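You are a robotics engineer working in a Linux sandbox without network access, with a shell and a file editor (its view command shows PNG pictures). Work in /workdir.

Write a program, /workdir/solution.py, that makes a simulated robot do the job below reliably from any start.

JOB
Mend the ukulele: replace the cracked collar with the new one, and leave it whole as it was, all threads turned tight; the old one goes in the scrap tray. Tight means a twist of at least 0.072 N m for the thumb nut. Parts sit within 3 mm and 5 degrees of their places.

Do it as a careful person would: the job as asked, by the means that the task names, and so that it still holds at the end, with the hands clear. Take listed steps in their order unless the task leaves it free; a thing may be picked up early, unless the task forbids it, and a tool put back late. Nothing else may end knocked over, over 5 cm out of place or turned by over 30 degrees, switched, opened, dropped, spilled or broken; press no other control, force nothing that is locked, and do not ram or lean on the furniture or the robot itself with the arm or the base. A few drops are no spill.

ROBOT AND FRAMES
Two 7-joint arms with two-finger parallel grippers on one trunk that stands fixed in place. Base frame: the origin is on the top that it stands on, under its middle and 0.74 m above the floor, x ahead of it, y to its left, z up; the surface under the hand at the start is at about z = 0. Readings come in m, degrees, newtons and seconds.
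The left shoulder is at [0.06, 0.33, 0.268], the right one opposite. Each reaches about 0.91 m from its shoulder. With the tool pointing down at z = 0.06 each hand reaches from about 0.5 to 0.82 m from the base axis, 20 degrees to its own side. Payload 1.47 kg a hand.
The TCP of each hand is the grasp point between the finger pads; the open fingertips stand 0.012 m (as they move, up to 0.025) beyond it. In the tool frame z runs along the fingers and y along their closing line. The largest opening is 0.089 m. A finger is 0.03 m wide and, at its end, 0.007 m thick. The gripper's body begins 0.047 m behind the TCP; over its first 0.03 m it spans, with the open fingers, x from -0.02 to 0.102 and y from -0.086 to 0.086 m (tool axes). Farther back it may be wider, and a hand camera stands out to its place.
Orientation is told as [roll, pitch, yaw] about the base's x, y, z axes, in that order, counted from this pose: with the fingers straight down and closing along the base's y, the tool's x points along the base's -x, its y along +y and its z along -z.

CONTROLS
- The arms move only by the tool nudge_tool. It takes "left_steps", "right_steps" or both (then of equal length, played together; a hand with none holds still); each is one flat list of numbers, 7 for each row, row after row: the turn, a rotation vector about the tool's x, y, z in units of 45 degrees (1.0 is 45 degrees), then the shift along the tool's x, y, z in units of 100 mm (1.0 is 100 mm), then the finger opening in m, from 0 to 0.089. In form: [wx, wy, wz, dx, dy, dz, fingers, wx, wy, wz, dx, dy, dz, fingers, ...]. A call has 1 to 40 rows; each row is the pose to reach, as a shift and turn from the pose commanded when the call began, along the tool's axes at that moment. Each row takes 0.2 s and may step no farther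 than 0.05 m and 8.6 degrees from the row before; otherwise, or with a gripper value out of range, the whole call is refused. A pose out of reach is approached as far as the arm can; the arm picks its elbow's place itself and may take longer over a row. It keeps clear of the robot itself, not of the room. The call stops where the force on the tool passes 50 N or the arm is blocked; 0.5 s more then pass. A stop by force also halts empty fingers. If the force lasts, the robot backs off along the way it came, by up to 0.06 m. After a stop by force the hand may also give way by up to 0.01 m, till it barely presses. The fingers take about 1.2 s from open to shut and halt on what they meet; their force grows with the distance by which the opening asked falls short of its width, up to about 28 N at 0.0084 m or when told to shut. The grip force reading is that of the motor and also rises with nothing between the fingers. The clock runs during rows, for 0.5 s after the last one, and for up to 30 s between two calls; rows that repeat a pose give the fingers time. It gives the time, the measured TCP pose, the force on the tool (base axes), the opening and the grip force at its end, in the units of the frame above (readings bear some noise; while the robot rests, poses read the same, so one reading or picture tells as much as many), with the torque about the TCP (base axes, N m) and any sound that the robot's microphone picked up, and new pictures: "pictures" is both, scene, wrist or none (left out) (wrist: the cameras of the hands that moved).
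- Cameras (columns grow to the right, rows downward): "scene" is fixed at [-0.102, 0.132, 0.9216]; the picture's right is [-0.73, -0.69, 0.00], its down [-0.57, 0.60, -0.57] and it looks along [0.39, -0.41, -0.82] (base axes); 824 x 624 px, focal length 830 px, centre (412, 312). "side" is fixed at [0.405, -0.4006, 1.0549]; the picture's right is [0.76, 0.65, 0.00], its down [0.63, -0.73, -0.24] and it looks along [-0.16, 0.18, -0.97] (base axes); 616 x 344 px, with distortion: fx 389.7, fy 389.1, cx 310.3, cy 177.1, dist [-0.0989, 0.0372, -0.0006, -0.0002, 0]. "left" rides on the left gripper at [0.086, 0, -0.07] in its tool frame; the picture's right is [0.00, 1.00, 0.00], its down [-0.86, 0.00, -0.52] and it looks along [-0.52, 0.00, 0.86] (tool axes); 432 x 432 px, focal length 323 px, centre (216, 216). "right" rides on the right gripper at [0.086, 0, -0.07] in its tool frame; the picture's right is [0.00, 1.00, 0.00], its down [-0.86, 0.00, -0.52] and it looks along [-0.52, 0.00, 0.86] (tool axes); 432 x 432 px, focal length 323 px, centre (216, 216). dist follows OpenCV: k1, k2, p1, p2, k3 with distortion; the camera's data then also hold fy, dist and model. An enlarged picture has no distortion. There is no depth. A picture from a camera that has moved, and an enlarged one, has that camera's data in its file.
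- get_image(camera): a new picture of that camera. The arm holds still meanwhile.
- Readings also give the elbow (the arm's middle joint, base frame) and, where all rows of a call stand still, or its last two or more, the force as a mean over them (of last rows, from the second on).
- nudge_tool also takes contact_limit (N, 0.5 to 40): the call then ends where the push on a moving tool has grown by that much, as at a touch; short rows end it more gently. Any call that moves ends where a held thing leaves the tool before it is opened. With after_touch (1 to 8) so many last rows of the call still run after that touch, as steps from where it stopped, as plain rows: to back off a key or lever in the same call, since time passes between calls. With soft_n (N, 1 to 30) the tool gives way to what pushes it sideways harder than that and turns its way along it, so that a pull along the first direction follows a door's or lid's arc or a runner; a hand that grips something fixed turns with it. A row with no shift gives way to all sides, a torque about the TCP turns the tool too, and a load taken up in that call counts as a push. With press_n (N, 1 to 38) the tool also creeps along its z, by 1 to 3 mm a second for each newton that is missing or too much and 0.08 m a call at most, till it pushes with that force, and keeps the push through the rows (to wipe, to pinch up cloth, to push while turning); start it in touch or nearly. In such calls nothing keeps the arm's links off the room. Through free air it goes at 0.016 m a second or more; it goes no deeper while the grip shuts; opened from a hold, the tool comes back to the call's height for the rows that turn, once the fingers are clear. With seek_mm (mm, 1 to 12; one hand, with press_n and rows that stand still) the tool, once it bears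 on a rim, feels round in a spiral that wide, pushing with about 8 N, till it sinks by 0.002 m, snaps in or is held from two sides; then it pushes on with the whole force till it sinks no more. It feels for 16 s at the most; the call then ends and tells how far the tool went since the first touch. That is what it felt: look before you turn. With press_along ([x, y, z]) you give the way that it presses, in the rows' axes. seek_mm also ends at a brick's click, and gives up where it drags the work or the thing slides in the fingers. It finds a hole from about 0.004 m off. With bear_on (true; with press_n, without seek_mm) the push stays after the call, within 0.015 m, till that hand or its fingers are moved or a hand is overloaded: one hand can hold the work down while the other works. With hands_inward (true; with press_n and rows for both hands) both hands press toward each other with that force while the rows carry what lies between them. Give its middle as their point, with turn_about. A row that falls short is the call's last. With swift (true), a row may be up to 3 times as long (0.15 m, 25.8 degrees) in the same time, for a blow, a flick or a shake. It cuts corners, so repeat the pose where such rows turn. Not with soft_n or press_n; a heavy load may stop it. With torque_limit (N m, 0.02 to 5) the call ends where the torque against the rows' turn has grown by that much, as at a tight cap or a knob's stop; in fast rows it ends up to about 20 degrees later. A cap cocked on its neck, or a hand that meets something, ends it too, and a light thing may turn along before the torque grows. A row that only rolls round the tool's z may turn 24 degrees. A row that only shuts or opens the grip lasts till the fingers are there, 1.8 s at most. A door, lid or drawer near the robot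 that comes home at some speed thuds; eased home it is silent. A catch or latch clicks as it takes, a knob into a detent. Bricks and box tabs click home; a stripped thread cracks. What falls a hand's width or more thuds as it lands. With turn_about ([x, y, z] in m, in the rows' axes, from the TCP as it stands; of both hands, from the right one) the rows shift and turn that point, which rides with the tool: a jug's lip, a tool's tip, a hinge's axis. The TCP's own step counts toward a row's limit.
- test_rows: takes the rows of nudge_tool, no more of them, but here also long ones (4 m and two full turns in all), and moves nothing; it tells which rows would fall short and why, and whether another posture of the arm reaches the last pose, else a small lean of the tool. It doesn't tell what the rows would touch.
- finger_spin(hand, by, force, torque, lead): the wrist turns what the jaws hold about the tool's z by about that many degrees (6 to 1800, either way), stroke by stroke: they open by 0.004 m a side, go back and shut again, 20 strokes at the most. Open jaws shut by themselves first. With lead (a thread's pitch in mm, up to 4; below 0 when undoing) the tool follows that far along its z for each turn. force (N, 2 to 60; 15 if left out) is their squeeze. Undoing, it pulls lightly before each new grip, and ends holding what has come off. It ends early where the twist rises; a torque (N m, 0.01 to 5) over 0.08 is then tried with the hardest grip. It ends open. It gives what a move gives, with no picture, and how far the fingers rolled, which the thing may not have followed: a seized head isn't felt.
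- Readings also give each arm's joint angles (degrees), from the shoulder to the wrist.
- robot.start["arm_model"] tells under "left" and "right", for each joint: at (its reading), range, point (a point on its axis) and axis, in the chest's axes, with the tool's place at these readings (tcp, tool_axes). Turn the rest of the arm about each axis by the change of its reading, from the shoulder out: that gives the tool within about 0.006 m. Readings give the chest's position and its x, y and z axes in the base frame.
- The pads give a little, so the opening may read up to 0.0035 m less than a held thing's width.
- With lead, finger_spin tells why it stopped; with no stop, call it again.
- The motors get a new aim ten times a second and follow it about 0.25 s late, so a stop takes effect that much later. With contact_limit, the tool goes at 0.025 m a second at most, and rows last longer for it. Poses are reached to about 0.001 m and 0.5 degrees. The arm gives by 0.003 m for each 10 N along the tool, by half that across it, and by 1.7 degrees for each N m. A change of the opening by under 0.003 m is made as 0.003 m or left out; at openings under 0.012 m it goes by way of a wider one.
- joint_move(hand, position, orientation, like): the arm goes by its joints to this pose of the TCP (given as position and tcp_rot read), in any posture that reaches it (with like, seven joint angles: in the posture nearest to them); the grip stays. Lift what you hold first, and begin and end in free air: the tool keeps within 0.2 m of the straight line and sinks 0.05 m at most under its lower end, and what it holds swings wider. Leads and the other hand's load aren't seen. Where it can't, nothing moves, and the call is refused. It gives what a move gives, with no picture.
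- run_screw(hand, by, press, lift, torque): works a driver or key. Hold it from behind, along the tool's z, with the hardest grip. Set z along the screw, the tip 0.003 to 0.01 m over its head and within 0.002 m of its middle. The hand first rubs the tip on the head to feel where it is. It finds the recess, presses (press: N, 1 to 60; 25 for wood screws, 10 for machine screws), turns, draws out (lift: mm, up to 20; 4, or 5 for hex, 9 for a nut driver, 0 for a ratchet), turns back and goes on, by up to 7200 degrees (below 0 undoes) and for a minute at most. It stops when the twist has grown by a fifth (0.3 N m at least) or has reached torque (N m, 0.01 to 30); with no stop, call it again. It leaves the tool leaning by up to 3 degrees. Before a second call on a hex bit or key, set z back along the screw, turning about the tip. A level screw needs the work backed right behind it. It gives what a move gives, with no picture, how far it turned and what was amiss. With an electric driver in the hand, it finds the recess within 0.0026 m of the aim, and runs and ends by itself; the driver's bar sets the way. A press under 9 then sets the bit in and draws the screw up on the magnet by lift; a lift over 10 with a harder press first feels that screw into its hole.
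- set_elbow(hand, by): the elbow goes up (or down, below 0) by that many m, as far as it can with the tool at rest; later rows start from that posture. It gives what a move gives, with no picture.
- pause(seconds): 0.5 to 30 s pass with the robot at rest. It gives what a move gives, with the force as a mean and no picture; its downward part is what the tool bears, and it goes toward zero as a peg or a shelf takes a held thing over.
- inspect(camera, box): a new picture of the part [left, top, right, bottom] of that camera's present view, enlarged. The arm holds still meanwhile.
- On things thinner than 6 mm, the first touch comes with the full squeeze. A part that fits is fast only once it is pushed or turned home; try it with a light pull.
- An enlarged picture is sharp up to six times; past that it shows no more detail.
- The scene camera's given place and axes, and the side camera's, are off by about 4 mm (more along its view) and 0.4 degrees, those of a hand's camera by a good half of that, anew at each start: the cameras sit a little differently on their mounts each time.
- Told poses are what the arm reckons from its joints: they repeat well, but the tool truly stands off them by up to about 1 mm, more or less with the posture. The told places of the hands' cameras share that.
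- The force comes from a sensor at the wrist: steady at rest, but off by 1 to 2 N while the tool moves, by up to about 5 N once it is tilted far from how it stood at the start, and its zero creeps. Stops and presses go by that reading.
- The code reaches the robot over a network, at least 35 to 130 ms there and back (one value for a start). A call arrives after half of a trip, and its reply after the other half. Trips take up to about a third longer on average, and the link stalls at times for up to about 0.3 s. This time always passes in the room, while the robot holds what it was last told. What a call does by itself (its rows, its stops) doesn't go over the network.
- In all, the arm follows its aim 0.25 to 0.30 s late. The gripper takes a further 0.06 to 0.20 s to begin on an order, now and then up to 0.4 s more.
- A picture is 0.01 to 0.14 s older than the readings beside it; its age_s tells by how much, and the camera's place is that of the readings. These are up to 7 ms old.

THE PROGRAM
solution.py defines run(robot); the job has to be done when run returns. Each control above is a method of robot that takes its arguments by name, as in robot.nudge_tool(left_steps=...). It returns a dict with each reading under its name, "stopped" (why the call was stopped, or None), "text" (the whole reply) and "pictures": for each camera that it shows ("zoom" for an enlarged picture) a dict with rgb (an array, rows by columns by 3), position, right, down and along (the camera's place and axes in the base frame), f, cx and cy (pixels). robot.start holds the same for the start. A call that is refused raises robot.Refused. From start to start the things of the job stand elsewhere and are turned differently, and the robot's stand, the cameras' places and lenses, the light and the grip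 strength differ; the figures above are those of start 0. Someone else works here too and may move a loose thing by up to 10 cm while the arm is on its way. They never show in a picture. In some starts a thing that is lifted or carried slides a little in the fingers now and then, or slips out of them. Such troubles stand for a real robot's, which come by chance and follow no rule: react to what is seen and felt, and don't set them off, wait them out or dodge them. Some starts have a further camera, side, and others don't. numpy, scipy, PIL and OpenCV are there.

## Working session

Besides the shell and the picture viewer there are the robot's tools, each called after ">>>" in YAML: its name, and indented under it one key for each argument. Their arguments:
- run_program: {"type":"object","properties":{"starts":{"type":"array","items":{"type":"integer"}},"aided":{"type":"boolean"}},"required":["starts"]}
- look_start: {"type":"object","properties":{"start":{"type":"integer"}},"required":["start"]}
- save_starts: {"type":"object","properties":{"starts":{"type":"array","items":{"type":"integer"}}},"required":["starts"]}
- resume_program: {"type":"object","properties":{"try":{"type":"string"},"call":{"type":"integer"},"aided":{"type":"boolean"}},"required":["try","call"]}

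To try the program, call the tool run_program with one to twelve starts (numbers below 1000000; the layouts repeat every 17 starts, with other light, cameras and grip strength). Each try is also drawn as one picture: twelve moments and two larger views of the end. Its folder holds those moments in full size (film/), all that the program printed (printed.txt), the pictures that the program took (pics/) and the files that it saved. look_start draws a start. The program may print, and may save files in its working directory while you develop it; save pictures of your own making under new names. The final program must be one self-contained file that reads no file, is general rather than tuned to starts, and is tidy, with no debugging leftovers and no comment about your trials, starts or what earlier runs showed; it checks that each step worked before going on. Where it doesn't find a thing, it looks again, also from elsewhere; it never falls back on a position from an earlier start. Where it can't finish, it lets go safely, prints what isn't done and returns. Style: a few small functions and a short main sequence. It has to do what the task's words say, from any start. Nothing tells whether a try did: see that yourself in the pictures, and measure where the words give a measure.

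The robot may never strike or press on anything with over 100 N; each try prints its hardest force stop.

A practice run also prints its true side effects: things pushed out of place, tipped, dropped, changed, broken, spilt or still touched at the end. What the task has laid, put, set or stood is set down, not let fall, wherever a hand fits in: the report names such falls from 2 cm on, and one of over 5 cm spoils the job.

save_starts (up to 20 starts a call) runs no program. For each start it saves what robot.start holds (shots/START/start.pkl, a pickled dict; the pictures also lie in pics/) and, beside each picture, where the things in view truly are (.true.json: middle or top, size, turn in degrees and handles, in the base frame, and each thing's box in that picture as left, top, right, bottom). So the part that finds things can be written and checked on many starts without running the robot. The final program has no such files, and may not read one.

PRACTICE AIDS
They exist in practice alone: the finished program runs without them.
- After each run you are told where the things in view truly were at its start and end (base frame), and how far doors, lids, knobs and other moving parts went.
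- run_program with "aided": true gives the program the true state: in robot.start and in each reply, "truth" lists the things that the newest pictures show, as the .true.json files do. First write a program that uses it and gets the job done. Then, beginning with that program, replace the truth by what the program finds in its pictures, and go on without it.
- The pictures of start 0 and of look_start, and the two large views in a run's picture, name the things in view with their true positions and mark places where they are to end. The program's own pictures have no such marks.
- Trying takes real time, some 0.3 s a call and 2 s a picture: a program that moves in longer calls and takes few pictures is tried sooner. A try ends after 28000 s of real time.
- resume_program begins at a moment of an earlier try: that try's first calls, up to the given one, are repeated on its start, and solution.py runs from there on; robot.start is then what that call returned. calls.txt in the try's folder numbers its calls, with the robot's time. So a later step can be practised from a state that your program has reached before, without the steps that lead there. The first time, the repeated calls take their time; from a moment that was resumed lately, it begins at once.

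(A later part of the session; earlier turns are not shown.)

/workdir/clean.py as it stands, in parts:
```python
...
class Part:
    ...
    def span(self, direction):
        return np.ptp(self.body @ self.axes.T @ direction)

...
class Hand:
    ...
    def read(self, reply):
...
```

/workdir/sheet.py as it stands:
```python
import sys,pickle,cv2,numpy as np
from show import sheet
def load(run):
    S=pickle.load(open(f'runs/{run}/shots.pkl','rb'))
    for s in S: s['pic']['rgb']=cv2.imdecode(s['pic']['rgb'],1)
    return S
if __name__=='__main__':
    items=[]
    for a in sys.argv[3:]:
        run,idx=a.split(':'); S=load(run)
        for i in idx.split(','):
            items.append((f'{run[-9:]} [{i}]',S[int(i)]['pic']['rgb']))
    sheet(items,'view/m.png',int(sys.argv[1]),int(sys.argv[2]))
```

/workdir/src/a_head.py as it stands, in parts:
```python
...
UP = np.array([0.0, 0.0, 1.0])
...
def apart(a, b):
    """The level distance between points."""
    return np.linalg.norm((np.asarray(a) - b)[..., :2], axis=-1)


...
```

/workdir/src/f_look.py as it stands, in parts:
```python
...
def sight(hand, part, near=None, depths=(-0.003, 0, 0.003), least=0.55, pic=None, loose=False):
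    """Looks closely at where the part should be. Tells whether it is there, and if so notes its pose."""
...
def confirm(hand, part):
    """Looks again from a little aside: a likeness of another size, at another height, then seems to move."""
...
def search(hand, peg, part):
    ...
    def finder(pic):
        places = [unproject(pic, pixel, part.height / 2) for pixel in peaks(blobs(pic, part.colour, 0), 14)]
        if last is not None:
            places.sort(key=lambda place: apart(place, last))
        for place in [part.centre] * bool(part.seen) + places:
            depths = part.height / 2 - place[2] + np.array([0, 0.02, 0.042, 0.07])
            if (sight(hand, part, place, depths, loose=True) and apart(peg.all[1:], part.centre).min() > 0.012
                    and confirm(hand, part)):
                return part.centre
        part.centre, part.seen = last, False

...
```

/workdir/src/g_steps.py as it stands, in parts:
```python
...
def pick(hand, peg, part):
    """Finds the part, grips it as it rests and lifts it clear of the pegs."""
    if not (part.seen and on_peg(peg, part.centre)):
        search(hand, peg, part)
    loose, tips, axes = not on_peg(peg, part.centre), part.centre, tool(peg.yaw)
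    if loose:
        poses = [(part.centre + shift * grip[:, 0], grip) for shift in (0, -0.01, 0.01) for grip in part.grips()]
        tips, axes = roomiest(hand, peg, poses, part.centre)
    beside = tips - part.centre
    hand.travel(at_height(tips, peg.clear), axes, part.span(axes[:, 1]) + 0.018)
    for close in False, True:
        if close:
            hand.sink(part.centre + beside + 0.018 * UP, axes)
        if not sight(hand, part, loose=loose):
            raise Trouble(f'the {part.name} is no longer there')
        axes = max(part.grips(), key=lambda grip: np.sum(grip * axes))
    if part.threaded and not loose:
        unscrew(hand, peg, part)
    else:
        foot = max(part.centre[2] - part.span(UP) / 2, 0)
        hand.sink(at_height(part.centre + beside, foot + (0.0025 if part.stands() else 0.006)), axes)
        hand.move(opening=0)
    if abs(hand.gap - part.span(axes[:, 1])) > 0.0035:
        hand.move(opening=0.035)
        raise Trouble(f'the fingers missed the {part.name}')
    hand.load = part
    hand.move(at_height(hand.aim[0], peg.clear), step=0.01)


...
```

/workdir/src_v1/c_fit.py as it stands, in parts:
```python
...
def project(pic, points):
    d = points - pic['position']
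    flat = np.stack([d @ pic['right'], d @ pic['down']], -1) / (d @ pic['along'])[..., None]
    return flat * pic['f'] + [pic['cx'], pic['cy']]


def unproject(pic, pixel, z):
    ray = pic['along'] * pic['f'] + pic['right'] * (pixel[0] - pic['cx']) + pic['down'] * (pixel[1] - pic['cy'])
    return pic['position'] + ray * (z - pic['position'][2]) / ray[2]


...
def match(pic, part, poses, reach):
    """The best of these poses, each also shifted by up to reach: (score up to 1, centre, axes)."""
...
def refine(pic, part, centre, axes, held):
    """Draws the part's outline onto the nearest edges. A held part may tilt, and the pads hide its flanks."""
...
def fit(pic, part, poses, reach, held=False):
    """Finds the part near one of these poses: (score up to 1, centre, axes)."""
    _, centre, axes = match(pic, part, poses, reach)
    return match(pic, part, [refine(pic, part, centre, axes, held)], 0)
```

```bash
cd /workdir; grep -v "test_rows\| J \[\|contact_limit\|roomiest\|search" runs/029_start9/log.txt | cut -c1-110 | sed 's/sight //; s/ True//' | awk '!(/tilt 0.0/ && !/, 0\./)' ; grep " J \[.*\] \[-\?0\.[0-9], \(5[0-9]\|60\)\.[0-9], " runs/029_start9/log.txt | cut -c1-120
```

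```text
 355.6    pose [260.0, 20.0, 0.0] [0.0, 0.0, 0.0] -60
 355.6 #8 pick peg button
 366.4    pose [390.1, -151.4, 4.8] [0.0, 0.0, 0.0] -105
 391.3 #25 put peg button [260.0, 20.0, 8.5]
 395.5   #29 [7] peg button held [0.81] [258.7, 20.5, 41.8] yaw -239.7 tilt 0.5 [-0.8, 0.1, -5.7]
 411.9 #36 pick peg button
 429.9    pose [258.5, 22.1, 7.0] [0.0, 0.0, 0.0] -150
 454.9 #53 tip_up peg button
 454.9    pose [140.0, 40.0, 12.0] [-250.0, 110.0, 0.0] -100
 468.6 TOPPLED peg button
 468.6 #61 lay_aside peg button
 475.9    pose [390.0, -70.0, 0.0] [0.0, 0.0, 0.0] -240
 475.9 #66 pick peg button
 477.7   #71 [16] peg button  [0.44, 0.56, 0.84] [134.9, 47.1, -5.7] yaw 10.7 tilt 90.0 
 489.4   #73 [17] peg button  [0.43, 0.59, 0.91] [134.0, 45.9, -8.4] yaw -182.3 tilt 90.0 
 496.4    pose [132.4, 36.7, -11.8] [-1.5, -9.3, -3.4] 81
 499.9   #78 [18] peg button  [0.54, 0.52, 0.96] [138.8, 41.1, 5.5] yaw -179.2 tilt 90.0 
 510.0   #80 [19] peg button  [0.54, 0.26, 0.95] [139.3, 41.3, 6.2] yaw -167.7 tilt 90.0 
 524.5 #83 tip_up peg button
 524.5    pose [160.0, -10.0, 12.0] [-230.0, 60.0, 0.0] -124
 539.6 #91 pick peg button
 554.8    pose [153.6, -13.6, 7.8] [0.0, 0.0, 0.0] -33
 573.1 #108 put peg button [390.0, -70.0, 8.5]
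 579.2   #112 [25] peg button held [0.57] [389.5, -68.9, 40.0] yaw -240.2 tilt 1.1 [-0.4, -0.6, -6.
 593.3    pose [260.0, 20.0, 0.0] [0.0, 0.0, 0.0] -60
 593.3 #119 pick peg button
 605.8    pose [389.3, -68.6, 6.4] [0.0, 0.0, 0.0] -240
 627.0 #136 put peg button [260.0, 20.0, 8.5]
 633.8   #140 [32] peg button held [0.83] [258.3, 20.8, 43.0] yaw -240.0 tilt 1.3 [0.7, 0.2, -6.0]
 651.4 #147 pick peg button
 662.9    pose [258.6, 22.0, 7.8] [0.0, 0.0, 0.0] -60
 683.7 #164 tip_up peg button
 683.7    pose [180.0, 10.0, 12.0] [-210.0, 70.0, 0.0] -144
 703.3 TOPPLED peg button
 703.3 #175 lay_aside peg button
 709.7    pose [390.0, -60.0, 0.0] [0.0, 0.0, 0.0] -255
 709.7 #180 pick peg button
 711.4   #185 [41] peg button  [0.58, 0.86, 0.48] [175.5, 10.9, 9.2] yaw 35.0 tilt 90.0 
 720.9   #187 [42] peg button  [0.61, 0.86, 0.41] [175.1, 10.6, 9.7] yaw 35.0 tilt 90.0 
 728.6    pose [175.1, 10.6, 9.7] [0.0, 0.0, 0.0] 35
 731.4   #192 [43] peg button  [0.73, 0.95, 0.45] [175.4, 8.5, 10.8] yaw 35.3 tilt 90.0 
 740.9   #194 [44] peg button  [0.59, 0.96, 0.41] [175.8, 8.1, 11.4] yaw 35.4 tilt 90.0 
 752.9 #197 tip_up peg button
 752.9    pose [170.0, -50.0, 12.0] [-220.0, 10.0, 0.0] -149
 769.3 #205 pick peg button
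 784.2    pose [163.0, -50.5, 9.9] [0.0, 0.0, 0.0] 32
 803.5 #222 put peg button [390.0, -60.0, 8.5]
 807.6   #226 [50] peg button held [0.68] [389.3, -59.1, 39.7] yaw -255.2 tilt 0.8 [-0.4, -0.6, -6.
 823.5    pose [170.0, 0.0, 0.0] [0.0, 0.0, 0.0] 0
 823.5 #233 pick new collar
 831.5    pose [215.2, 113.6, 7.5] [0.0, 0.0, 0.0] 0
 845.9 #250 put new collar [170.0, 0.0, 5.0]
 848.8   #254 [57] new collar held [0.68] [169.6, -0.1, 34.3] yaw -3.3 tilt 0.3 [-0.8, -0.3, -0.0]
 857.0   #259 [58] new collar  [0.91] [168.8, 0.5, 4.4] yaw -2.3 tilt 0.0 
 860.0 #261 pick new collar
 866.2    pose [167.6, 2.6, 2.0] [0.0, 0.0, 0.0] -178
 873.1   #282 [62] new collar  [0.87] [169.1, 0.0, 4.0] yaw -2.5 tilt 0.0 
 877.8   #284 [63] new collar  [0.78, 0.51, 0.52] [168.8, 0.5, 4.7] yaw -1.5 tilt 0.0 
 889.2 #287 tip_up new collar
 889.2    pose [140.0, 60.0, 12.0] [-20.0, 230.0, 0.0] -98
 903.6 TOPPLED new collar
 903.6 #295 lay_aside new collar
 910.9 TROUBLE in lay_aside the hand fell short
 912.0 #299 lay_aside new collar
 913.4    pose [160.0, -170.0, 0.0] [0.0, 0.0, 0.0] 0
 913.4 #306 pick new collar
 915.2   #311 [66] new collar  [0.32, 0.83, 0.3] [136.1, 56.9, 7.7] yaw -94.1 tilt 90.0 
 920.1   #313 [67] new collar  [0.28, 0.88, 0.26] [136.0, 56.7, 7.8] yaw -94.1 tilt 90.0 
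 924.5    pose [136.0, 56.7, 7.8] [0.0, 0.0, 0.0] 86
 928.0   #318 [68] new collar  [0.59, 0.85, 0.59] [136.1, 54.2, 7.2] yaw -93.7 tilt 90.0 
 935.7   #320 [69] new collar  [0.44, 0.82, 0.31] [136.3, 54.5, 7.1] yaw -93.2 tilt 90.0 
 946.5 #323 tip_up new collar
 946.5    pose [180.0, -20.0, 12.0] [20.0, 150.0, 0.0] -146
 961.9 #331 pick new collar
 971.9    pose [177.0, -19.7, 1.2] [0.0, 0.0, 0.0] 5
 986.6 #348 put new collar [160.0, -170.0, 5.0]
 991.3   #352 [75] new collar held [0.78] [160.3, -169.6, 33.9] yaw -1.5 tilt 0.9 [1.2, -0.0, -2.0]
1002.8 #359 pick thumb nut
1009.3    pose [145.0, -111.0, -5.0] [0.0, 0.0, 0.0] 1
1023.7 #376 tip_up thumb nut
1023.7    pose [150.0, 60.0, 12.0] [-240.0, 190.0, 0.0] -122
1041.6 TOPPLED thumb nut
1041.6 #387 lay_aside thumb nut
1048.5    pose [160.0, -100.0, 0.0] [0.0, 0.0, 0.0] 0
1048.5 #392 pick thumb nut
1050.2   #397 [84] thumb nut  [0.48, 0.92] [145.0, 63.7, -10.2] yaw 72.0 tilt 90.0 
1053.6   #399 [85] thumb nut  [0.51, 0.93] [141.9, 63.8, -20.3] yaw 72.4 tilt 90.0 
1056.4   #401 [86] thumb nut  [0.5, 0.89] [142.7, 66.0, -18.1] yaw 73.6 tilt 90.0 
1059.4   #403 [87] thumb nut  [0.49, 0.93] [142.0, 64.1, -20.6] yaw 72.8 tilt 90.0 
1061.9    pose [142.0, 64.1, -20.6] [0.0, 0.0, 0.0] 73
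1065.3   #408 [88] thumb nut  False [0.14, 0.24] [153.0, 72.8, -24.3] yaw -188.1 tilt 90.0 
1065.3 TROUBLE in pick the thumb nut is no longer there
1065.3 TROUBLE in lay_aside the thumb nut is no longer there
1068.4 #409 lay_aside thumb nut
1071.8    pose [160.0, -100.0, 0.0] [0.0, 0.0, 0.0] 0
1071.8 #414 pick thumb nut
1073.4   #419 [91] thumb nut  [0.49, 0.9] [145.8, 62.8, -7.4] yaw 71.6 tilt 90.0 
1077.2   #421 [92] thumb nut  [0.5, 0.92] [141.9, 64.0, -22.1] yaw 72.6 tilt 90.0 
1080.0   #423 [93] thumb nut  [0.81, 0.55] [244.4, -67.4, 92.6] yaw -1.0 tilt 0.0 
1080.0   #424 [94] thumb nut  False [0.28, 0.44] [297.7, -41.1, 30.5] yaw 1.0 tilt 90.0 
1080.0   #425 [95] thumb nut  [0.82, 0.53] [284.8, -67.5, 91.1] yaw 26.6 tilt 0.0 
1080.0   #426 [96] thumb nut  [0.75, 0.49] [353.5, 47.8, 86.8] yaw 2.0 tilt 0.0 
1089.0   #428 [97] thumb nut  [0.79, 0.65] [352.5, 54.4, 89.9] yaw 0.9 tilt 0.0 
1091.5   #430 [98] thumb nut  [0.82, 0.62] [285.4, -119.3, 75.4] yaw 19.9 tilt 0.0 
1091.5   #431 [99] thumb nut  False [0.3, 0.52] [286.2, -158.9, 33.3] yaw -0.6 tilt 90.0 
1091.5   #432 [100] thumb nut  [0.28, 0.61] [286.7, -231.8, 54.6] yaw 0.9 tilt 90.0 
1097.5   #434 [101] thumb nut  False [0.25, 0.52] [286.1, -227.6, 55.0] yaw 0.3 tilt 90.0 
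1100.0   #436 [102] thumb nut  False [0.14, 0.27] [182.3, -327.9, 19.0] yaw -229.8 tilt 90.0 
1100.0   #437 [103] thumb nut  False [0.23, 0.37] [287.7, -294.2, 52.7] yaw -0.9 tilt 90.0 
1100.0   #438 [104] thumb nut  False [0.08, 0.21] [216.2, -338.6, 0.1] yaw 88.8 tilt 90.0 
1100.0   #439 [105] thumb nut  False [0.11, 0.21] [506.6, -90.7, 64.0] yaw -212.9 tilt 90.0 
1100.0   #440 [106] thumb nut  False [0.23, 0.23] [505.1, -135.6, 59.2] yaw -11.3 tilt 0.0 
1100.0   #441 [107] thumb nut  False [0.14, 0.25] [348.7, -341.0, 7.0] yaw 83.6 tilt 90.0 
1117.1   #449 [109] thumb nut  [0.5, 0.89] [139.1, 59.4, -17.7] yaw 71.9 tilt 90.0 
1120.3   #451 [110] thumb nut  [0.52, 0.87] [138.5, 56.7, -18.6] yaw 72.7 tilt 90.0 
1124.1    pose [138.5, 56.7, -18.6] [0.0, 0.0, 0.0] 73
1127.5   #456 [111] thumb nut  False [0.05, 0.06] [147.4, 61.0, -24.0] yaw 15.9 tilt 0.0 
1127.5 TROUBLE in pick the thumb nut is no longer there
1127.5 TROUBLE in lay_aside the thumb nut is no longer there
1130.4 #457 lay_aside thumb nut
1133.7    pose [160.0, -100.0, 0.0] [0.0, 0.0, 0.0] 0
1133.7 #462 pick thumb nut
1135.4   #467 [114] thumb nut  [0.49, 0.91] [145.7, 63.0, -8.5] yaw 72.1 tilt 90.0 
1139.1   #469 [115] thumb nut  [0.53, 0.91] [142.6, 63.6, -18.3] yaw 72.5 tilt 90.0 
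1142.3   #471 [116] thumb nut  [0.81, 0.47] [244.5, -67.5, 91.9] yaw -0.9 tilt 0.0 
1142.3   #472 [117] thumb nut  [0.8, 0.51] [285.1, -67.4, 91.2] yaw 23.2 tilt 0.0 
1142.3   #473 [118] thumb nut  [0.76, 0.51] [353.1, 47.2, 88.7] yaw 2.1 tilt 0.0 
1148.4   #475 [119] thumb nut  [0.8, 0.61] [352.3, 54.2, 90.5] yaw 2.1 tilt 0.0 
1150.7   #477 [120] thumb nut  [0.83, 0.65] [285.4, -119.4, 75.1] yaw 19.5 tilt 0.0 
1150.7   #478 [121] thumb nut  [0.26, 0.58] [285.6, -159.4, 52.2] yaw 1.1 tilt 90.0 
1154.9   #480 [122] thumb nut  [0.29, 0.59] [285.3, -155.1, 49.5] yaw -0.4 tilt 90.0 
1157.7   #482 [123] thumb nut  [0.31, 0.62] [286.8, -237.3, 42.1] yaw 0.5 tilt 90.0 
1162.2   #484 [124] thumb nut  False [0.29, 0.48] [286.3, -233.2, 63.3] yaw 0.4 tilt 90.0 
1165.0   #486 [125] thumb nut  False [0.32, 0.52] [286.6, -265.3, 67.4] yaw -0.0 tilt 90.0 
1165.0   #487 [126] thumb nut  False [0.16, 0.24] [182.0, -326.5, 20.7] yaw -221.8 tilt 90.0 
1165.0   #488 [127] thumb nut  False [0.11, 0.24] [219.1, -318.2, 31.3] yaw 84.3 tilt 90.0 
1165.0   #489 [128] thumb nut  False [0.19, 0.35] [287.8, -301.9, 49.8] yaw 1.0 tilt 90.0 
1165.0   #490 [129] thumb nut  False [0.09, 0.21] [514.9, -99.1, 45.4] yaw -211.6 tilt 90.0 
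1165.0   #491 [130] thumb nut  False [0.09, 0.22] [344.1, -325.2, 30.7] yaw 0.7 tilt 90.0 
1165.0   #492 [131] thumb nut  False [0.24, 0.18] [498.8, -134.6, 68.2] yaw 9.5 tilt 0.0 
1183.2   #500 [133] thumb nut  [0.52, 0.89] [140.0, 59.2, -15.8] yaw 72.0 tilt 90.0 
1186.5   #502 [134] thumb nut  [0.45, 0.89] [139.6, 56.9, -16.8] yaw 73.1 tilt 90.0 
1189.2    pose [139.6, 56.9, -16.8] [0.0, 0.0, 0.0] 73
1192.6   #507 [135] thumb nut  False [0.13, 0.14] [153.9, 76.2, -35.7] yaw -5.3 tilt 0.0 
1192.6 TROUBLE in pick the thumb nut is no longer there
1192.6 TROUBLE in lay_aside the thumb nut is no longer there
1195.5 #508 lay_aside thumb nut
1198.9    pose [160.0, -100.0, 0.0] [0.0, 0.0, 0.0] 0
1198.9 #513 pick thumb nut
1200.6   #518 [138] thumb nut  [0.47, 0.9] [144.6, 64.3, -11.7] yaw 72.3 tilt 90.0 
1203.9   #520 [139] thumb nut  [0.55, 0.92] [141.7, 64.2, -21.9] yaw 72.6 tilt 90.0 
1206.4    pose [141.7, 64.2, -21.9] [0.0, 0.0, 0.0] 73
1209.8   #525 [140] thumb nut  False [0.2, 0.19] [158.7, 87.0, -51.3] yaw 19.2 tilt 0.0 
1209.8 TROUBLE in pick the thumb nut is no longer there
1209.8 TROUBLE in lay_aside the thumb nut is no longer there
1212.9 #526 lay_aside thumb nut
1216.2    pose [160.0, -100.0, 0.0] [0.0, 0.0, 0.0] 0
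1216.2 #531 pick thumb nut
1217.9   #536 [143] thumb nut  [0.46, 0.9] [146.5, 62.7, -5.9] yaw 71.7 tilt 90.0 
1221.6   #538 [144] thumb nut  [0.52, 0.92] [141.8, 63.7, -20.5] yaw 72.8 tilt 90.0 
1224.1   #540 [145] thumb nut  [0.82, 0.55] [244.3, -67.5, 92.1] yaw -1.2 tilt 0.0 
1224.1   #541 [146] thumb nut  [0.83, 0.53] [285.3, -68.1, 80.4] yaw 13.2 tilt 0.0 
1224.1   #542 [147] thumb nut  [0.77, 0.62] [353.1, 47.4, 88.0] yaw 1.1 tilt 0.0 
1231.2   #544 [148] thumb nut  [0.81, 0.66] [352.4, 54.0, 90.4] yaw 2.7 tilt 0.0 
1234.0   #546 [149] thumb nut  [0.83, 0.64] [285.5, -119.7, 74.2] yaw 18.6 tilt 0.0 
1234.0   #547 [150] thumb nut  [0.31, 0.6] [286.1, -166.3, 38.4] yaw 0.1 tilt 90.0 
1239.5   #549 [151] thumb nut  False [0.29, 0.54] [284.8, -157.4, 62.8] yaw -0.2 tilt 90.0 
1242.8   #551 [152] thumb nut  [0.26, 0.57] [287.1, -236.9, 38.7] yaw -0.5 tilt 90.0 
1245.9   #553 [153] thumb nut  False [0.27, 0.53] [286.3, -227.8, 54.2] yaw -0.0 tilt 90.0 
1248.9   #555 [154] thumb nut  False [0.27, 0.44] [286.8, -261.2, 69.3] yaw -2.0 tilt 90.0 
1248.9   #556 [155] thumb nut  False [0.15, 0.28] [194.6, -292.4, 73.2] yaw -238.3 tilt 90.0 
1248.9   #557 [156] thumb nut  False [0.07, 0.2] [222.8, -293.3, 69.8] yaw 81.8 tilt 90.0 
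1248.9   #558 [157] thumb nut  False [0.28, 0.41] [294.5, -300.7, 50.8] yaw -2.4 tilt 90.0 
1248.9   #559 [158] thumb nut  False [0.06, 0.22] [508.1, -98.1, 56.2] yaw -211.0 tilt 90.0 
1248.9   #560 [159] thumb nut  False [0.23, 0.26] [499.7, -135.0, 66.8] yaw 11.6 tilt 0.0 
1248.9   #561 [160] thumb nut  False [0.12, 0.22] [350.6, -347.7, -3.1] yaw 89.5 tilt 90.0 
1266.3   #569 [162] thumb nut  [0.53, 0.88] [139.1, 59.1, -17.7] yaw 72.4 tilt 90.0 
1270.3   #571 [163] thumb nut  [0.48, 0.89] [138.6, 56.9, -17.7] yaw 72.8 tilt 90.0 
1273.4    pose [135.8, 47.9, -21.1] [-2.8, -9.0, -3.4] 73
1276.8 TROUBLE in pick the thumb nut is no longer there
1276.8 TROUBLE in lay_aside the thumb nut is no longer there
1280.3 #577 lay_aside thumb nut
1283.6    pose [160.0, -100.0, 0.0] [0.0, 0.0, 0.0] 0
1283.6 #582 pick thumb nut
1285.3   #587 [167] thumb nut  [0.46, 0.91] [145.6, 63.4, -8.6] yaw 72.4 tilt 90.0 
1289.0   #589 [168] thumb nut  [0.51, 0.92] [140.1, 64.9, -26.4] yaw 72.9 tilt 90.0 
1291.7   #591 [169] thumb nut  [0.83, 0.4] [244.1, -67.5, 91.1] yaw -1.2 tilt 0.0 
1291.7   #592 [170] thumb nut  False [0.29, 0.45] [297.5, -41.1, 31.4] yaw 0.3 tilt 90.0 
1291.7   #593 [171] thumb nut  [0.8, 0.42] [285.2, -68.3, 78.7] yaw 8.6 tilt 0.0 
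1291.7   #594 [172] thumb nut  [0.78, 0.65] [352.9, 47.1, 88.8] yaw 0.9 tilt 0.0 
1299.1   #596 [173] thumb nut  [0.79, 0.66] [352.7, 54.3, 89.2] yaw 2.3 tilt 0.0 
1301.4   #598 [174] thumb nut  [0.82, 0.66] [285.2, -119.4, 74.4] yaw 19.9 tilt 0.0 
1301.4   #599 [175] thumb nut  False [0.3, 0.53] [287.2, -245.3, 35.7] yaw -0.5 tilt 90.0 
1301.4   #600 [176] thumb nut  False [0.3, 0.54] [285.8, -247.4, 81.6] yaw 0.9 tilt 90.0 
1301.4   #601 [177] thumb nut  False [0.27, 0.48] [286.3, -261.8, 72.7] yaw 0.2 tilt 90.0 
1301.4   #602 [178] thumb nut  False [0.14, 0.26] [187.7, -313.3, 39.5] yaw -246.5 tilt 90.0 
1301.4   #603 [179] thumb nut  False [0.14, 0.29] [218.3, -331.4, 10.3] yaw -0.0 tilt 90.0 
1301.4   #604 [180] thumb nut  False [0.11, 0.3] [546.1, -95.4, 3.9] yaw 62.9 tilt 90.0 
1301.4   #605 [181] thumb nut  False [0.06, 0.19] [336.0, -325.1, 32.3] yaw 0.4 tilt 90.0 
1301.4   #606 [182] thumb nut  False [0.23, 0.26] [500.3, -133.9, 65.7] yaw -3.8 tilt 0.0 
1320.5   #614 [184] thumb nut  [0.53, 0.89] [139.8, 59.1, -15.9] yaw 72.1 tilt 90.0 
1324.5   #616 [185] thumb nut  [0.53, 0.88] [140.0, 57.0, -15.3] yaw 72.8 tilt 90.0 
1327.0    pose [140.0, 57.0, -15.3] [0.0, 0.0, 0.0] 73
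1330.4   #621 [186] thumb nut  False [0.19, 0.14] [152.7, 68.2, -23.6] yaw 4.1 tilt 0.0 
1330.4 TROUBLE in pick the thumb nut is no longer there
1330.4 TROUBLE in lay_aside the thumb nut is no longer there
1332.9 #622 lay_aside thumb nut
1336.2    pose [160.0, -100.0, 0.0] [0.0, 0.0, 0.0] -15
1336.2 #629 pick thumb nut
1338.1   #634 [189] thumb nut  [0.46, 0.88] [143.8, 64.9, -14.7] yaw 73.1 tilt 90.0 
1341.9   #636 [190] thumb nut  [0.5, 0.93] [142.5, 63.7, -19.0] yaw 72.8 tilt 90.0 
1344.2    pose [142.5, 63.7, -19.0] [0.0, 0.0, 0.0] 73
1347.6   #641 [191] thumb nut  False [0.11, 0.43] [152.9, 72.1, -20.4] yaw -189.1 tilt 90.0 
1347.6 TROUBLE in pick the thumb nut is no longer there
1347.6 TROUBLE in lay_aside the thumb nut is no longer there
1351.3 #642 lay_aside thumb nut
1354.6    pose [160.0, -100.0, 0.0] [0.0, 0.0, 0.0] 0
1354.6 #647 pick thumb nut
1356.3   #652 [194] thumb nut  [0.41, 0.91] [144.9, 63.9, -10.5] yaw 72.3 tilt 90.0 
1360.1   #654 [195] thumb nut  [0.52, 0.91] [142.7, 63.5, -18.2] yaw 72.3 tilt 90.0 
1362.9    pose [142.7, 63.5, -18.2] [0.0, 0.0, 0.0] 72
1366.3   #659 [196] thumb nut  False [0.18, 0.46] [152.5, 71.1, -17.9] yaw -191.2 tilt 90.0 
1366.3 TROUBLE in pick the thumb nut is no longer there
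1366.3 TROUBLE in lay_aside the thumb nut is no longer there
1366.3 Traceback (most recent call last):
  File "solution.py", line 792, in run
    try: _run0(_Proxy(robot))
         ~~~~~^^^^^^^^^^^^^^^
  File "solution.py", line 832, in _run0
    persist(lay_aside, hand, peg, part)
    ~~~~~~~^^^^^^^^^^^^^^^^^^^^^^^^^^^^
  File "solution.py", line 684, in persist
    raise Trouble('I give up')
<run_path>.Trouble: I give up

1366.3 END elbow 0.344
 460.2   #57 J [77, 38, 10, 106, -15, 98, 176] [135.5, 18.1, 55.3] [-0.7, 60.4, -99.9] 9
 695.0   #171 J [111, 29, -14, 123, -34, 78, 155] [160.9, -2.6, 54.6] [-0.9, 60.1, -145.3] 9
 953.7   #327 J [123, 28, -29, 124, -28, 69, 146] [163.5, -30.6, 57.7] [-0.3, 52.1, -146.0] 8
1033.3   #383 J [101, 30, -8, 120, -21, 87, 164] [138.1, 41.3, 55.1] [-0.2, 60.4, -121.2] 9
```

```bash
cd /workdir; grep -B3 -A3 "TROUBLE in lay_aside the hand fell" runs/029_start9/log.txt | cut -c1-200; python3 - <<'EOF'
p='src/c_fit.py'; s=open(p).read()
s=s.replace('''    return match(pic, part, [refine(pic, part, centre, axes, held)], 0)
''','''    centre, axes = refine(pic, part, centre, axes, held)
    on_table = -(part.body @ axes[2]).min()
    return match(pic, part, [(unproject(pic, project(pic, centre), max(centre[2], on_table)), axes)], 0)
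''')
open(p,'w').write(s)
p='src/f_look.py'; s=open(p).read()
s=s.replace('''            if (sight(hand, part, place, depths, loose=True) and apart(peg.all[1:], part.centre).min() > 0.012
                    and confirm(hand, part)):''','''            if (sight(hand, part, place, depths, least=0.66, loose=True)
                    and apart(peg.all[1:], part.centre).min() > 0.012 and confirm(hand, part)):''')
open(p,'w').write(s)
p='src/g_steps.py'; s=open(p).read()
s=s.replace("foot = max(part.centre[2] - part.span(UP) / 2, 0)","foot = part.centre[2] - part.span(UP) / 2")
open(p,'w').write(s)
EOF
./build.sh; python3 sheet.py 6 300 029_start9:84,85,88,25,50,57
```

```text
 903.6 TOPPLED new collar
 903.6 #295 lay_aside new collar
 910.9   #298 J [170, -66, -73, 84, -33, 110, -87] [305.1, -53.0, 329.2] [0.5, 31.7, 0.2] 32
 910.9 TROUBLE in lay_aside the hand fell short
 912.0 #299 lay_aside new collar
 913.4 #303 roomiest [160.0, -170.0, 0.0]
 913.4   test_rows left hand would fall short: row 2, 3, 4, 5 (row 2: joint 1 at its end (1 is at the shoulder); short by 0.013 m and 1.0 degrees; another posture of the arm reaches the last pose)
736 clean.py
```

View /workdir/view/m.png

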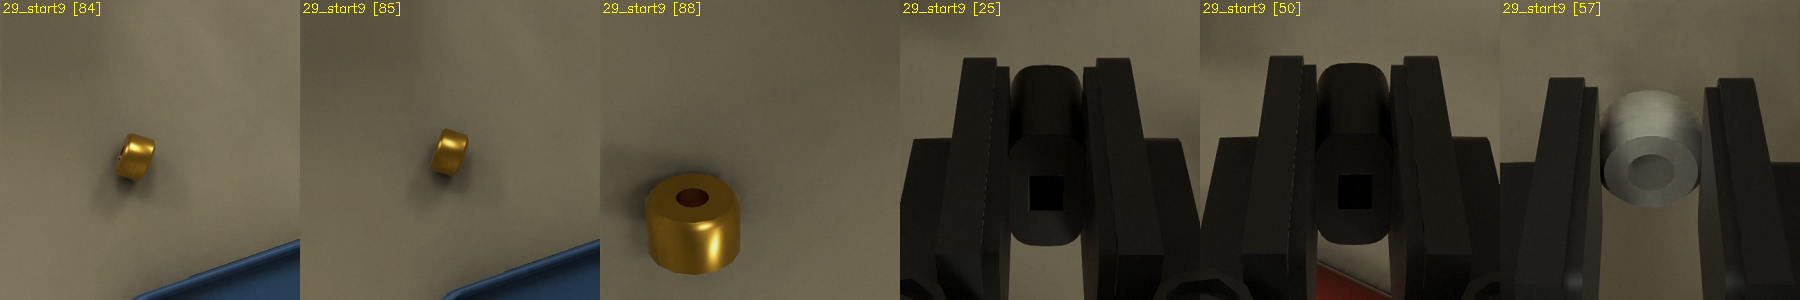

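```bash
cd /workdir; ls; cat build.sh; wc -l src/*; cat src/a_head.py src/b_parts.py src/c_fit.py
```

```text
__pycache__
build.sh
clean.py
dev.py
dims.py
dims2.py
ex1.py
ex10.py
ex11.py
ex12.py
ex2.py
ex20.py
ex21.py
ex3.py
ex4.py
ex5.py
ex6.py
ex7.py
ex8.py
ex9.py
exp_base.py
fit0.py
lib0.py
mont.py
pics
runs
sheet.py
shots
show.py
solution.py
src
src_v1
start0
summ.py
t_col.py
t_find.py
t_fit.py
t_fit2.py
t_spot.py
t_yaw.py
view
#!/bin/bash
cd /workdir; cat src/[a-z]_*.py > clean.py
if [ "$1" = clean ]; then cp clean.py solution.py; else cat clean.py dev.py > solution.py; fi
python3 -m py_compile solution.py && wc -l clean.py
   66 src/a_head.py
   49 src/b_parts.py
  101 src/c_fit.py
   67 src/d_find.py
  114 src/e_hand.py
  143 src/f_look.py
  196 src/g_steps.py
  736 total
"""Mends the ukulele: swaps the cracked collar of one tuning peg for the new one.

The left hand does the work and finds everything with its own camera. Lengths are in m and angles in degrees.
"""
from contextlib import suppress
from itertools import product
from types import SimpleNamespace

import cv2
import numpy as np
from scipy.ndimage import map_coordinates
from scipy.optimize import least_squares
from scipy.spatial.transform import Rotation

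UP = np.array([0.0, 0.0, 1.0])
TIP = 0.0255                 # the fingertips stand this far beyond the TCP when they are near shut
OPEN = 0.089
PEG_GRID = np.array([[x, y, 0] for x in (-0.021, 0.021) for y in (-0.0255, 0.0255)])   # across, along the neck
NUT_LEVEL = 0.0735           # about the height of the nuts' middles
TRAY_FLOOR = 0.004
THREAD = 0.0045              # the nut rests this far above its seat before it is turned
SHOULDER = np.array([0.06, 0.33, 0.268])
POSTS = np.array([SHOULDER, [0, 0, 0], SHOULDER * [1, -1, 1]])   # where the arms and the trunk stand
TWIST = 0.115                # N m; tight is 0.072
LEANS = -20, 52              # a toppled part is gripped at one lean and let go at the other; it settles from there
PARKED = dict(position=[0.32, -0.71, 0.35], orientation=[0, 0, 35], like=[-140, 31, 106, 99, -30, 91, 113])
VIEWS = [(0.29, -0.05), (0.29, -0.15), (0.35, 0.06), (0.2, -0.02)]   # where to look down from


class Trouble(Exception):
    """A step did not work."""


def turned(yaw, pitch=0.0):
    return Rotation.from_euler('yz', [pitch, yaw], degrees=True).as_matrix()


def tool(yaw, pitch=0.0):
    """The tool's axes with the fingers down."""
    return turned(yaw, pitch) @ np.diag([-1.0, 1.0, -1.0])


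def heading(axes):
    return bearing(axes[:, 1]) - 90


def bearing(way):
    return np.degrees(np.arctan2(way[1], way[0]))


def wrap(angle, period=360):
    return (angle + period / 2) % period - period / 2


def at_height(point, z):
    return np.array([point[0], point[1], z])


def apart(a, b):
    """The level distance between points."""
    return np.linalg.norm((np.asarray(a) - b)[..., :2], axis=-1)


def grid(xs, ys, zs):
    return np.array(list(product(xs, ys, zs)))


# ---------------------------------------------------------------- the parts' shapes

def ring(a, b, z, corners=32, power=2.0, phase=0.0):
    """A level loop with the half axes a and b at the height z, all given in mm."""
    angle = (np.arange(corners) + phase) * 2 * np.pi / corners
    c, s = np.cos(angle), np.sin(angle)
    r = (abs(c) ** power + abs(s) ** power) ** (-1 / power)
    return np.column_stack([a * r * c, b * r * s, np.full(corners, z)]) / 1000


def lathe(corners, *profile):
    return [ring(r, r, z, corners) for r, z in profile]


class Part:
    """A part's shape about its middle, bore along z, the ways it can rest, and the pose in which it was last seen."""

    def __init__(self, name, colour, rings, bore, keyed=False, threaded=False):
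        self.name, self.colour, self.rings, self.bore = name, colour, rings, bore
        self.keyed, self.threaded, self.reversible = keyed, threaded, keyed or threaded
        self.body = np.vstack(rings)
        _, self.width, self.height = np.ptp(self.body, axis=0)
        self.upright = [turned(yaw) for yaw in range(0, 180 if keyed else 360 // len(rings[0]), 10)]
        self.toppled = [[turned(yaw, 90) @ turned(roll) for yaw in range(0, 180 if self.reversible else 360, 12)]
                        for roll in ((0, 90) if keyed else (15,))] + [[turned(0, 180)]] * (not self.reversible)
        self.centre, self.axes, self.seen, self.home = None, np.eye(3), False, None

    def span(self, direction):
        return np.ptp(self.body @ self.axes.T @ direction)

    def stands(self):
        return self.axes[2, 2] > 0.7

    def grips(self):
        """The tool's axes that suit the part as it rests. On its side, its top is to face the camera."""
        yaws = heading(self.axes) + np.arange(0, 360, 180 if self.keyed else 15)
        if abs(self.axes[2, 2]) < 0.7:
            yaws = bearing(-self.axes[:, 2]) + np.arange(0, 360, 180 if self.reversible else 360)
        return [tool(yaw, 0 if self.stands() else LEANS[0]) for yaw in yaws]


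def make_parts():
    nut = lathe(12, (6.15, 4.5), (6.82, 3.4), (6.82, -3.75), (6.2, -4.5)), ring(2.33, 2.33, 0)
    button = [ring(11.5, 6.15, z, power=3.5) for z in (8.5, -8.5)], ring(4.95, 3.46, 0, 4, phase=0.5)
    collar = lathe(36, (7.32, 5), (8.9, 2.86), (8.9, -4.3), (8.39, -5)), ring(3.67, 3.67, 0)
    return (Part('thumb nut', 'yellow', *nut, threaded=True), Part('peg button', 'black', *button, keyed=True),
            Part('cracked collar', 'yellow', *collar), Part('new collar', 'white', *collar))


# ---------------------------------------------------------------- fitting a shape to a picture

def project(pic, points):
    d = points - pic['position']
    flat = np.stack([d @ pic['right'], d @ pic['down']], -1) / (d @ pic['along'])[..., None]
    return flat * pic['f'] + [pic['cx'], pic['cy']]


def unproject(pic, pixel, z):
    ray = pic['along'] * pic['f'] + pic['right'] * (pixel[0] - pic['cx']) + pic['down'] * (pixel[1] - pic['cy'])
    return pic['position'] + ray * (z - pic['position'][2]) / ray[2]


def scale(pic, point):
    """Pixels for each m at that point."""
    return pic['f'] / ((point - pic['position']) @ pic['along'])


def lookup(image, pixels):
    """The image's values at these pixels; zero outside it."""
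    return map_coordinates(image, [pixels[..., 1] - 0.5, pixels[..., 0] - 0.5], order=1)


def edge_tensor(pic, blur):
    """The products xx, xy and yy of the colour gradient."""
    image = cv2.GaussianBlur(np.log(pic['rgb'].astype(np.float32) + 25), (0, 0), blur) * blur / 8
    gx, gy = cv2.Sobel(image, -1, 1, 0), cv2.Sobel(image, -1, 0, 1)
    return [(a * b).mean(-1) for a, b in ((gx, gx), (gx, gy), (gy, gy))]


def outline(pic, part, centre, axes):
    """Points on the part's visible edges, in its own axes, with their pixels and their normals in the picture."""
    corners = project(pic, centre + part.body @ axes.T).astype(np.float32)
    loops = [part.body[cv2.convexHull(corners, returnPoints=False).ravel()]]
    sight = pic['position'] - centre
    facing = sight @ axes[:, 2] / np.linalg.norm(sight)
    if abs(facing) > 0.3:
        rim = part.rings[0 if facing > 0 else -1]
        loops += [rim, part.bore + UP * rim[0, 2]]
    points, ahead = [], []
    for loop in loops:
        loop = np.vstack([loop, loop[:1]])
        length = np.append(0, np.linalg.norm(np.diff(loop, axis=0), axis=1).cumsum())
        at = np.arange(0.0003, length[-1], 0.0006)
        for out, shift in ((points, 0), (ahead, -1e-5)):
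            out.extend(np.column_stack([np.interp(at + shift, length, c) for c in loop.T]))
    pixels, further = (project(pic, centre + np.array(p) @ axes.T) for p in (points, ahead))
    normals = (further - pixels)[:, ::-1] * [1, -1]
    return np.array(points), pixels, normals / np.linalg.norm(normals, axis=1, keepdims=True)


def match(pic, part, poses, reach):
    """The best of these poses, each also shifted by up to reach: (score up to 1, centre, axes)."""
    size = scale(pic, poses[0][0])
    xx, xy, yy = edge_tensor(pic, max(1, 0.0003 * size))
    cos2, sin2 = (np.pad(t / (xx + yy + 0.012 ** 2), 1) for t in (xx - yy, 2 * xy))
    steps = np.arange(-reach, reach + 1e-9, 0.0004) * size
    shifts = np.stack(np.meshgrid(steps, steps), -1).reshape(-1, 1, 2)
    found = []
    for centre, axes in poses:
        _, pixels, n = outline(pic, part, centre, axes)
        u, v = np.clip((pixels + shifts + 1).astype(int), 0, len(cos2) - 1).T
        score = ((n[:, 0] ** 2 - n[:, 1] ** 2) @ cos2[v, u] + 2 * n[:, 0] * n[:, 1] @ sin2[v, u]) / len(n)
        found.append((score.max(), unproject(pic, project(pic, centre) + shifts[score.argmax(), 0], centre[2]), axes))
    return max(found, key=lambda f: f[0])


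def refine(pic, part, centre, axes, held):
    """Draws the part's outline onto the nearest edges. A held part may tilt, and the pads hide its flanks."""
    tensor, size = edge_tensor(pic, 1.3), scale(pic, centre)
    prior = np.array([5, 5, 5, *[0.3 if held else 500] * 2, 0.3])

    def moved(x):
        return centre + x[:3], Rotation.from_rotvec(x[3:]).as_matrix() @ axes

    def misfit(x):
        c, a = moved(x)
        return np.append(((project(pic, c + points @ a.T) - pixels) * n).sum(1) / size * 1000 - edge, x * prior)

    for reach in (1.0, 0.7, 0.5, 0.35, 0.35):
        points, pixels, n = outline(pic, part, centre, axes)
        steps = np.linspace(-reach, reach, 31)
        xx, xy, yy = (lookup(t, pixels + steps[:, None, None] * n * size / 1000) for t in tensor)
        strength = xx * n[:, 0] ** 2 + 2 * xy * n[:, 0] * n[:, 1] + yy * n[:, 1] ** 2
        peak = strength.argmax(0)
        good = (peak % 30 > 0) & (strength.max(0) > 0.008 ** 2)
        if held:
            good &= abs(points @ axes.T @ pic['right']) < part.width / 2 - 0.0005
        points, pixels, n, edge = points[good], pixels[good], n[good], steps[peak[good]]
        centre, axes = moved(least_squares(misfit, np.zeros(6), loss='soft_l1', f_scale=0.05, x_scale='jac').x)
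    return centre, axes


def fit(pic, part, poses, reach, held=False):
    """Finds the part near one of these poses: (score up to 1, centre, axes)."""
    _, centre, axes = match(pic, part, poses, reach)
    centre, axes = refine(pic, part, centre, axes, held)
    on_table = -(part.body @ axes[2]).min()
    return match(pic, part, [(unproject(pic, project(pic, centre), max(centre[2], on_table)), axes)], 0)
```

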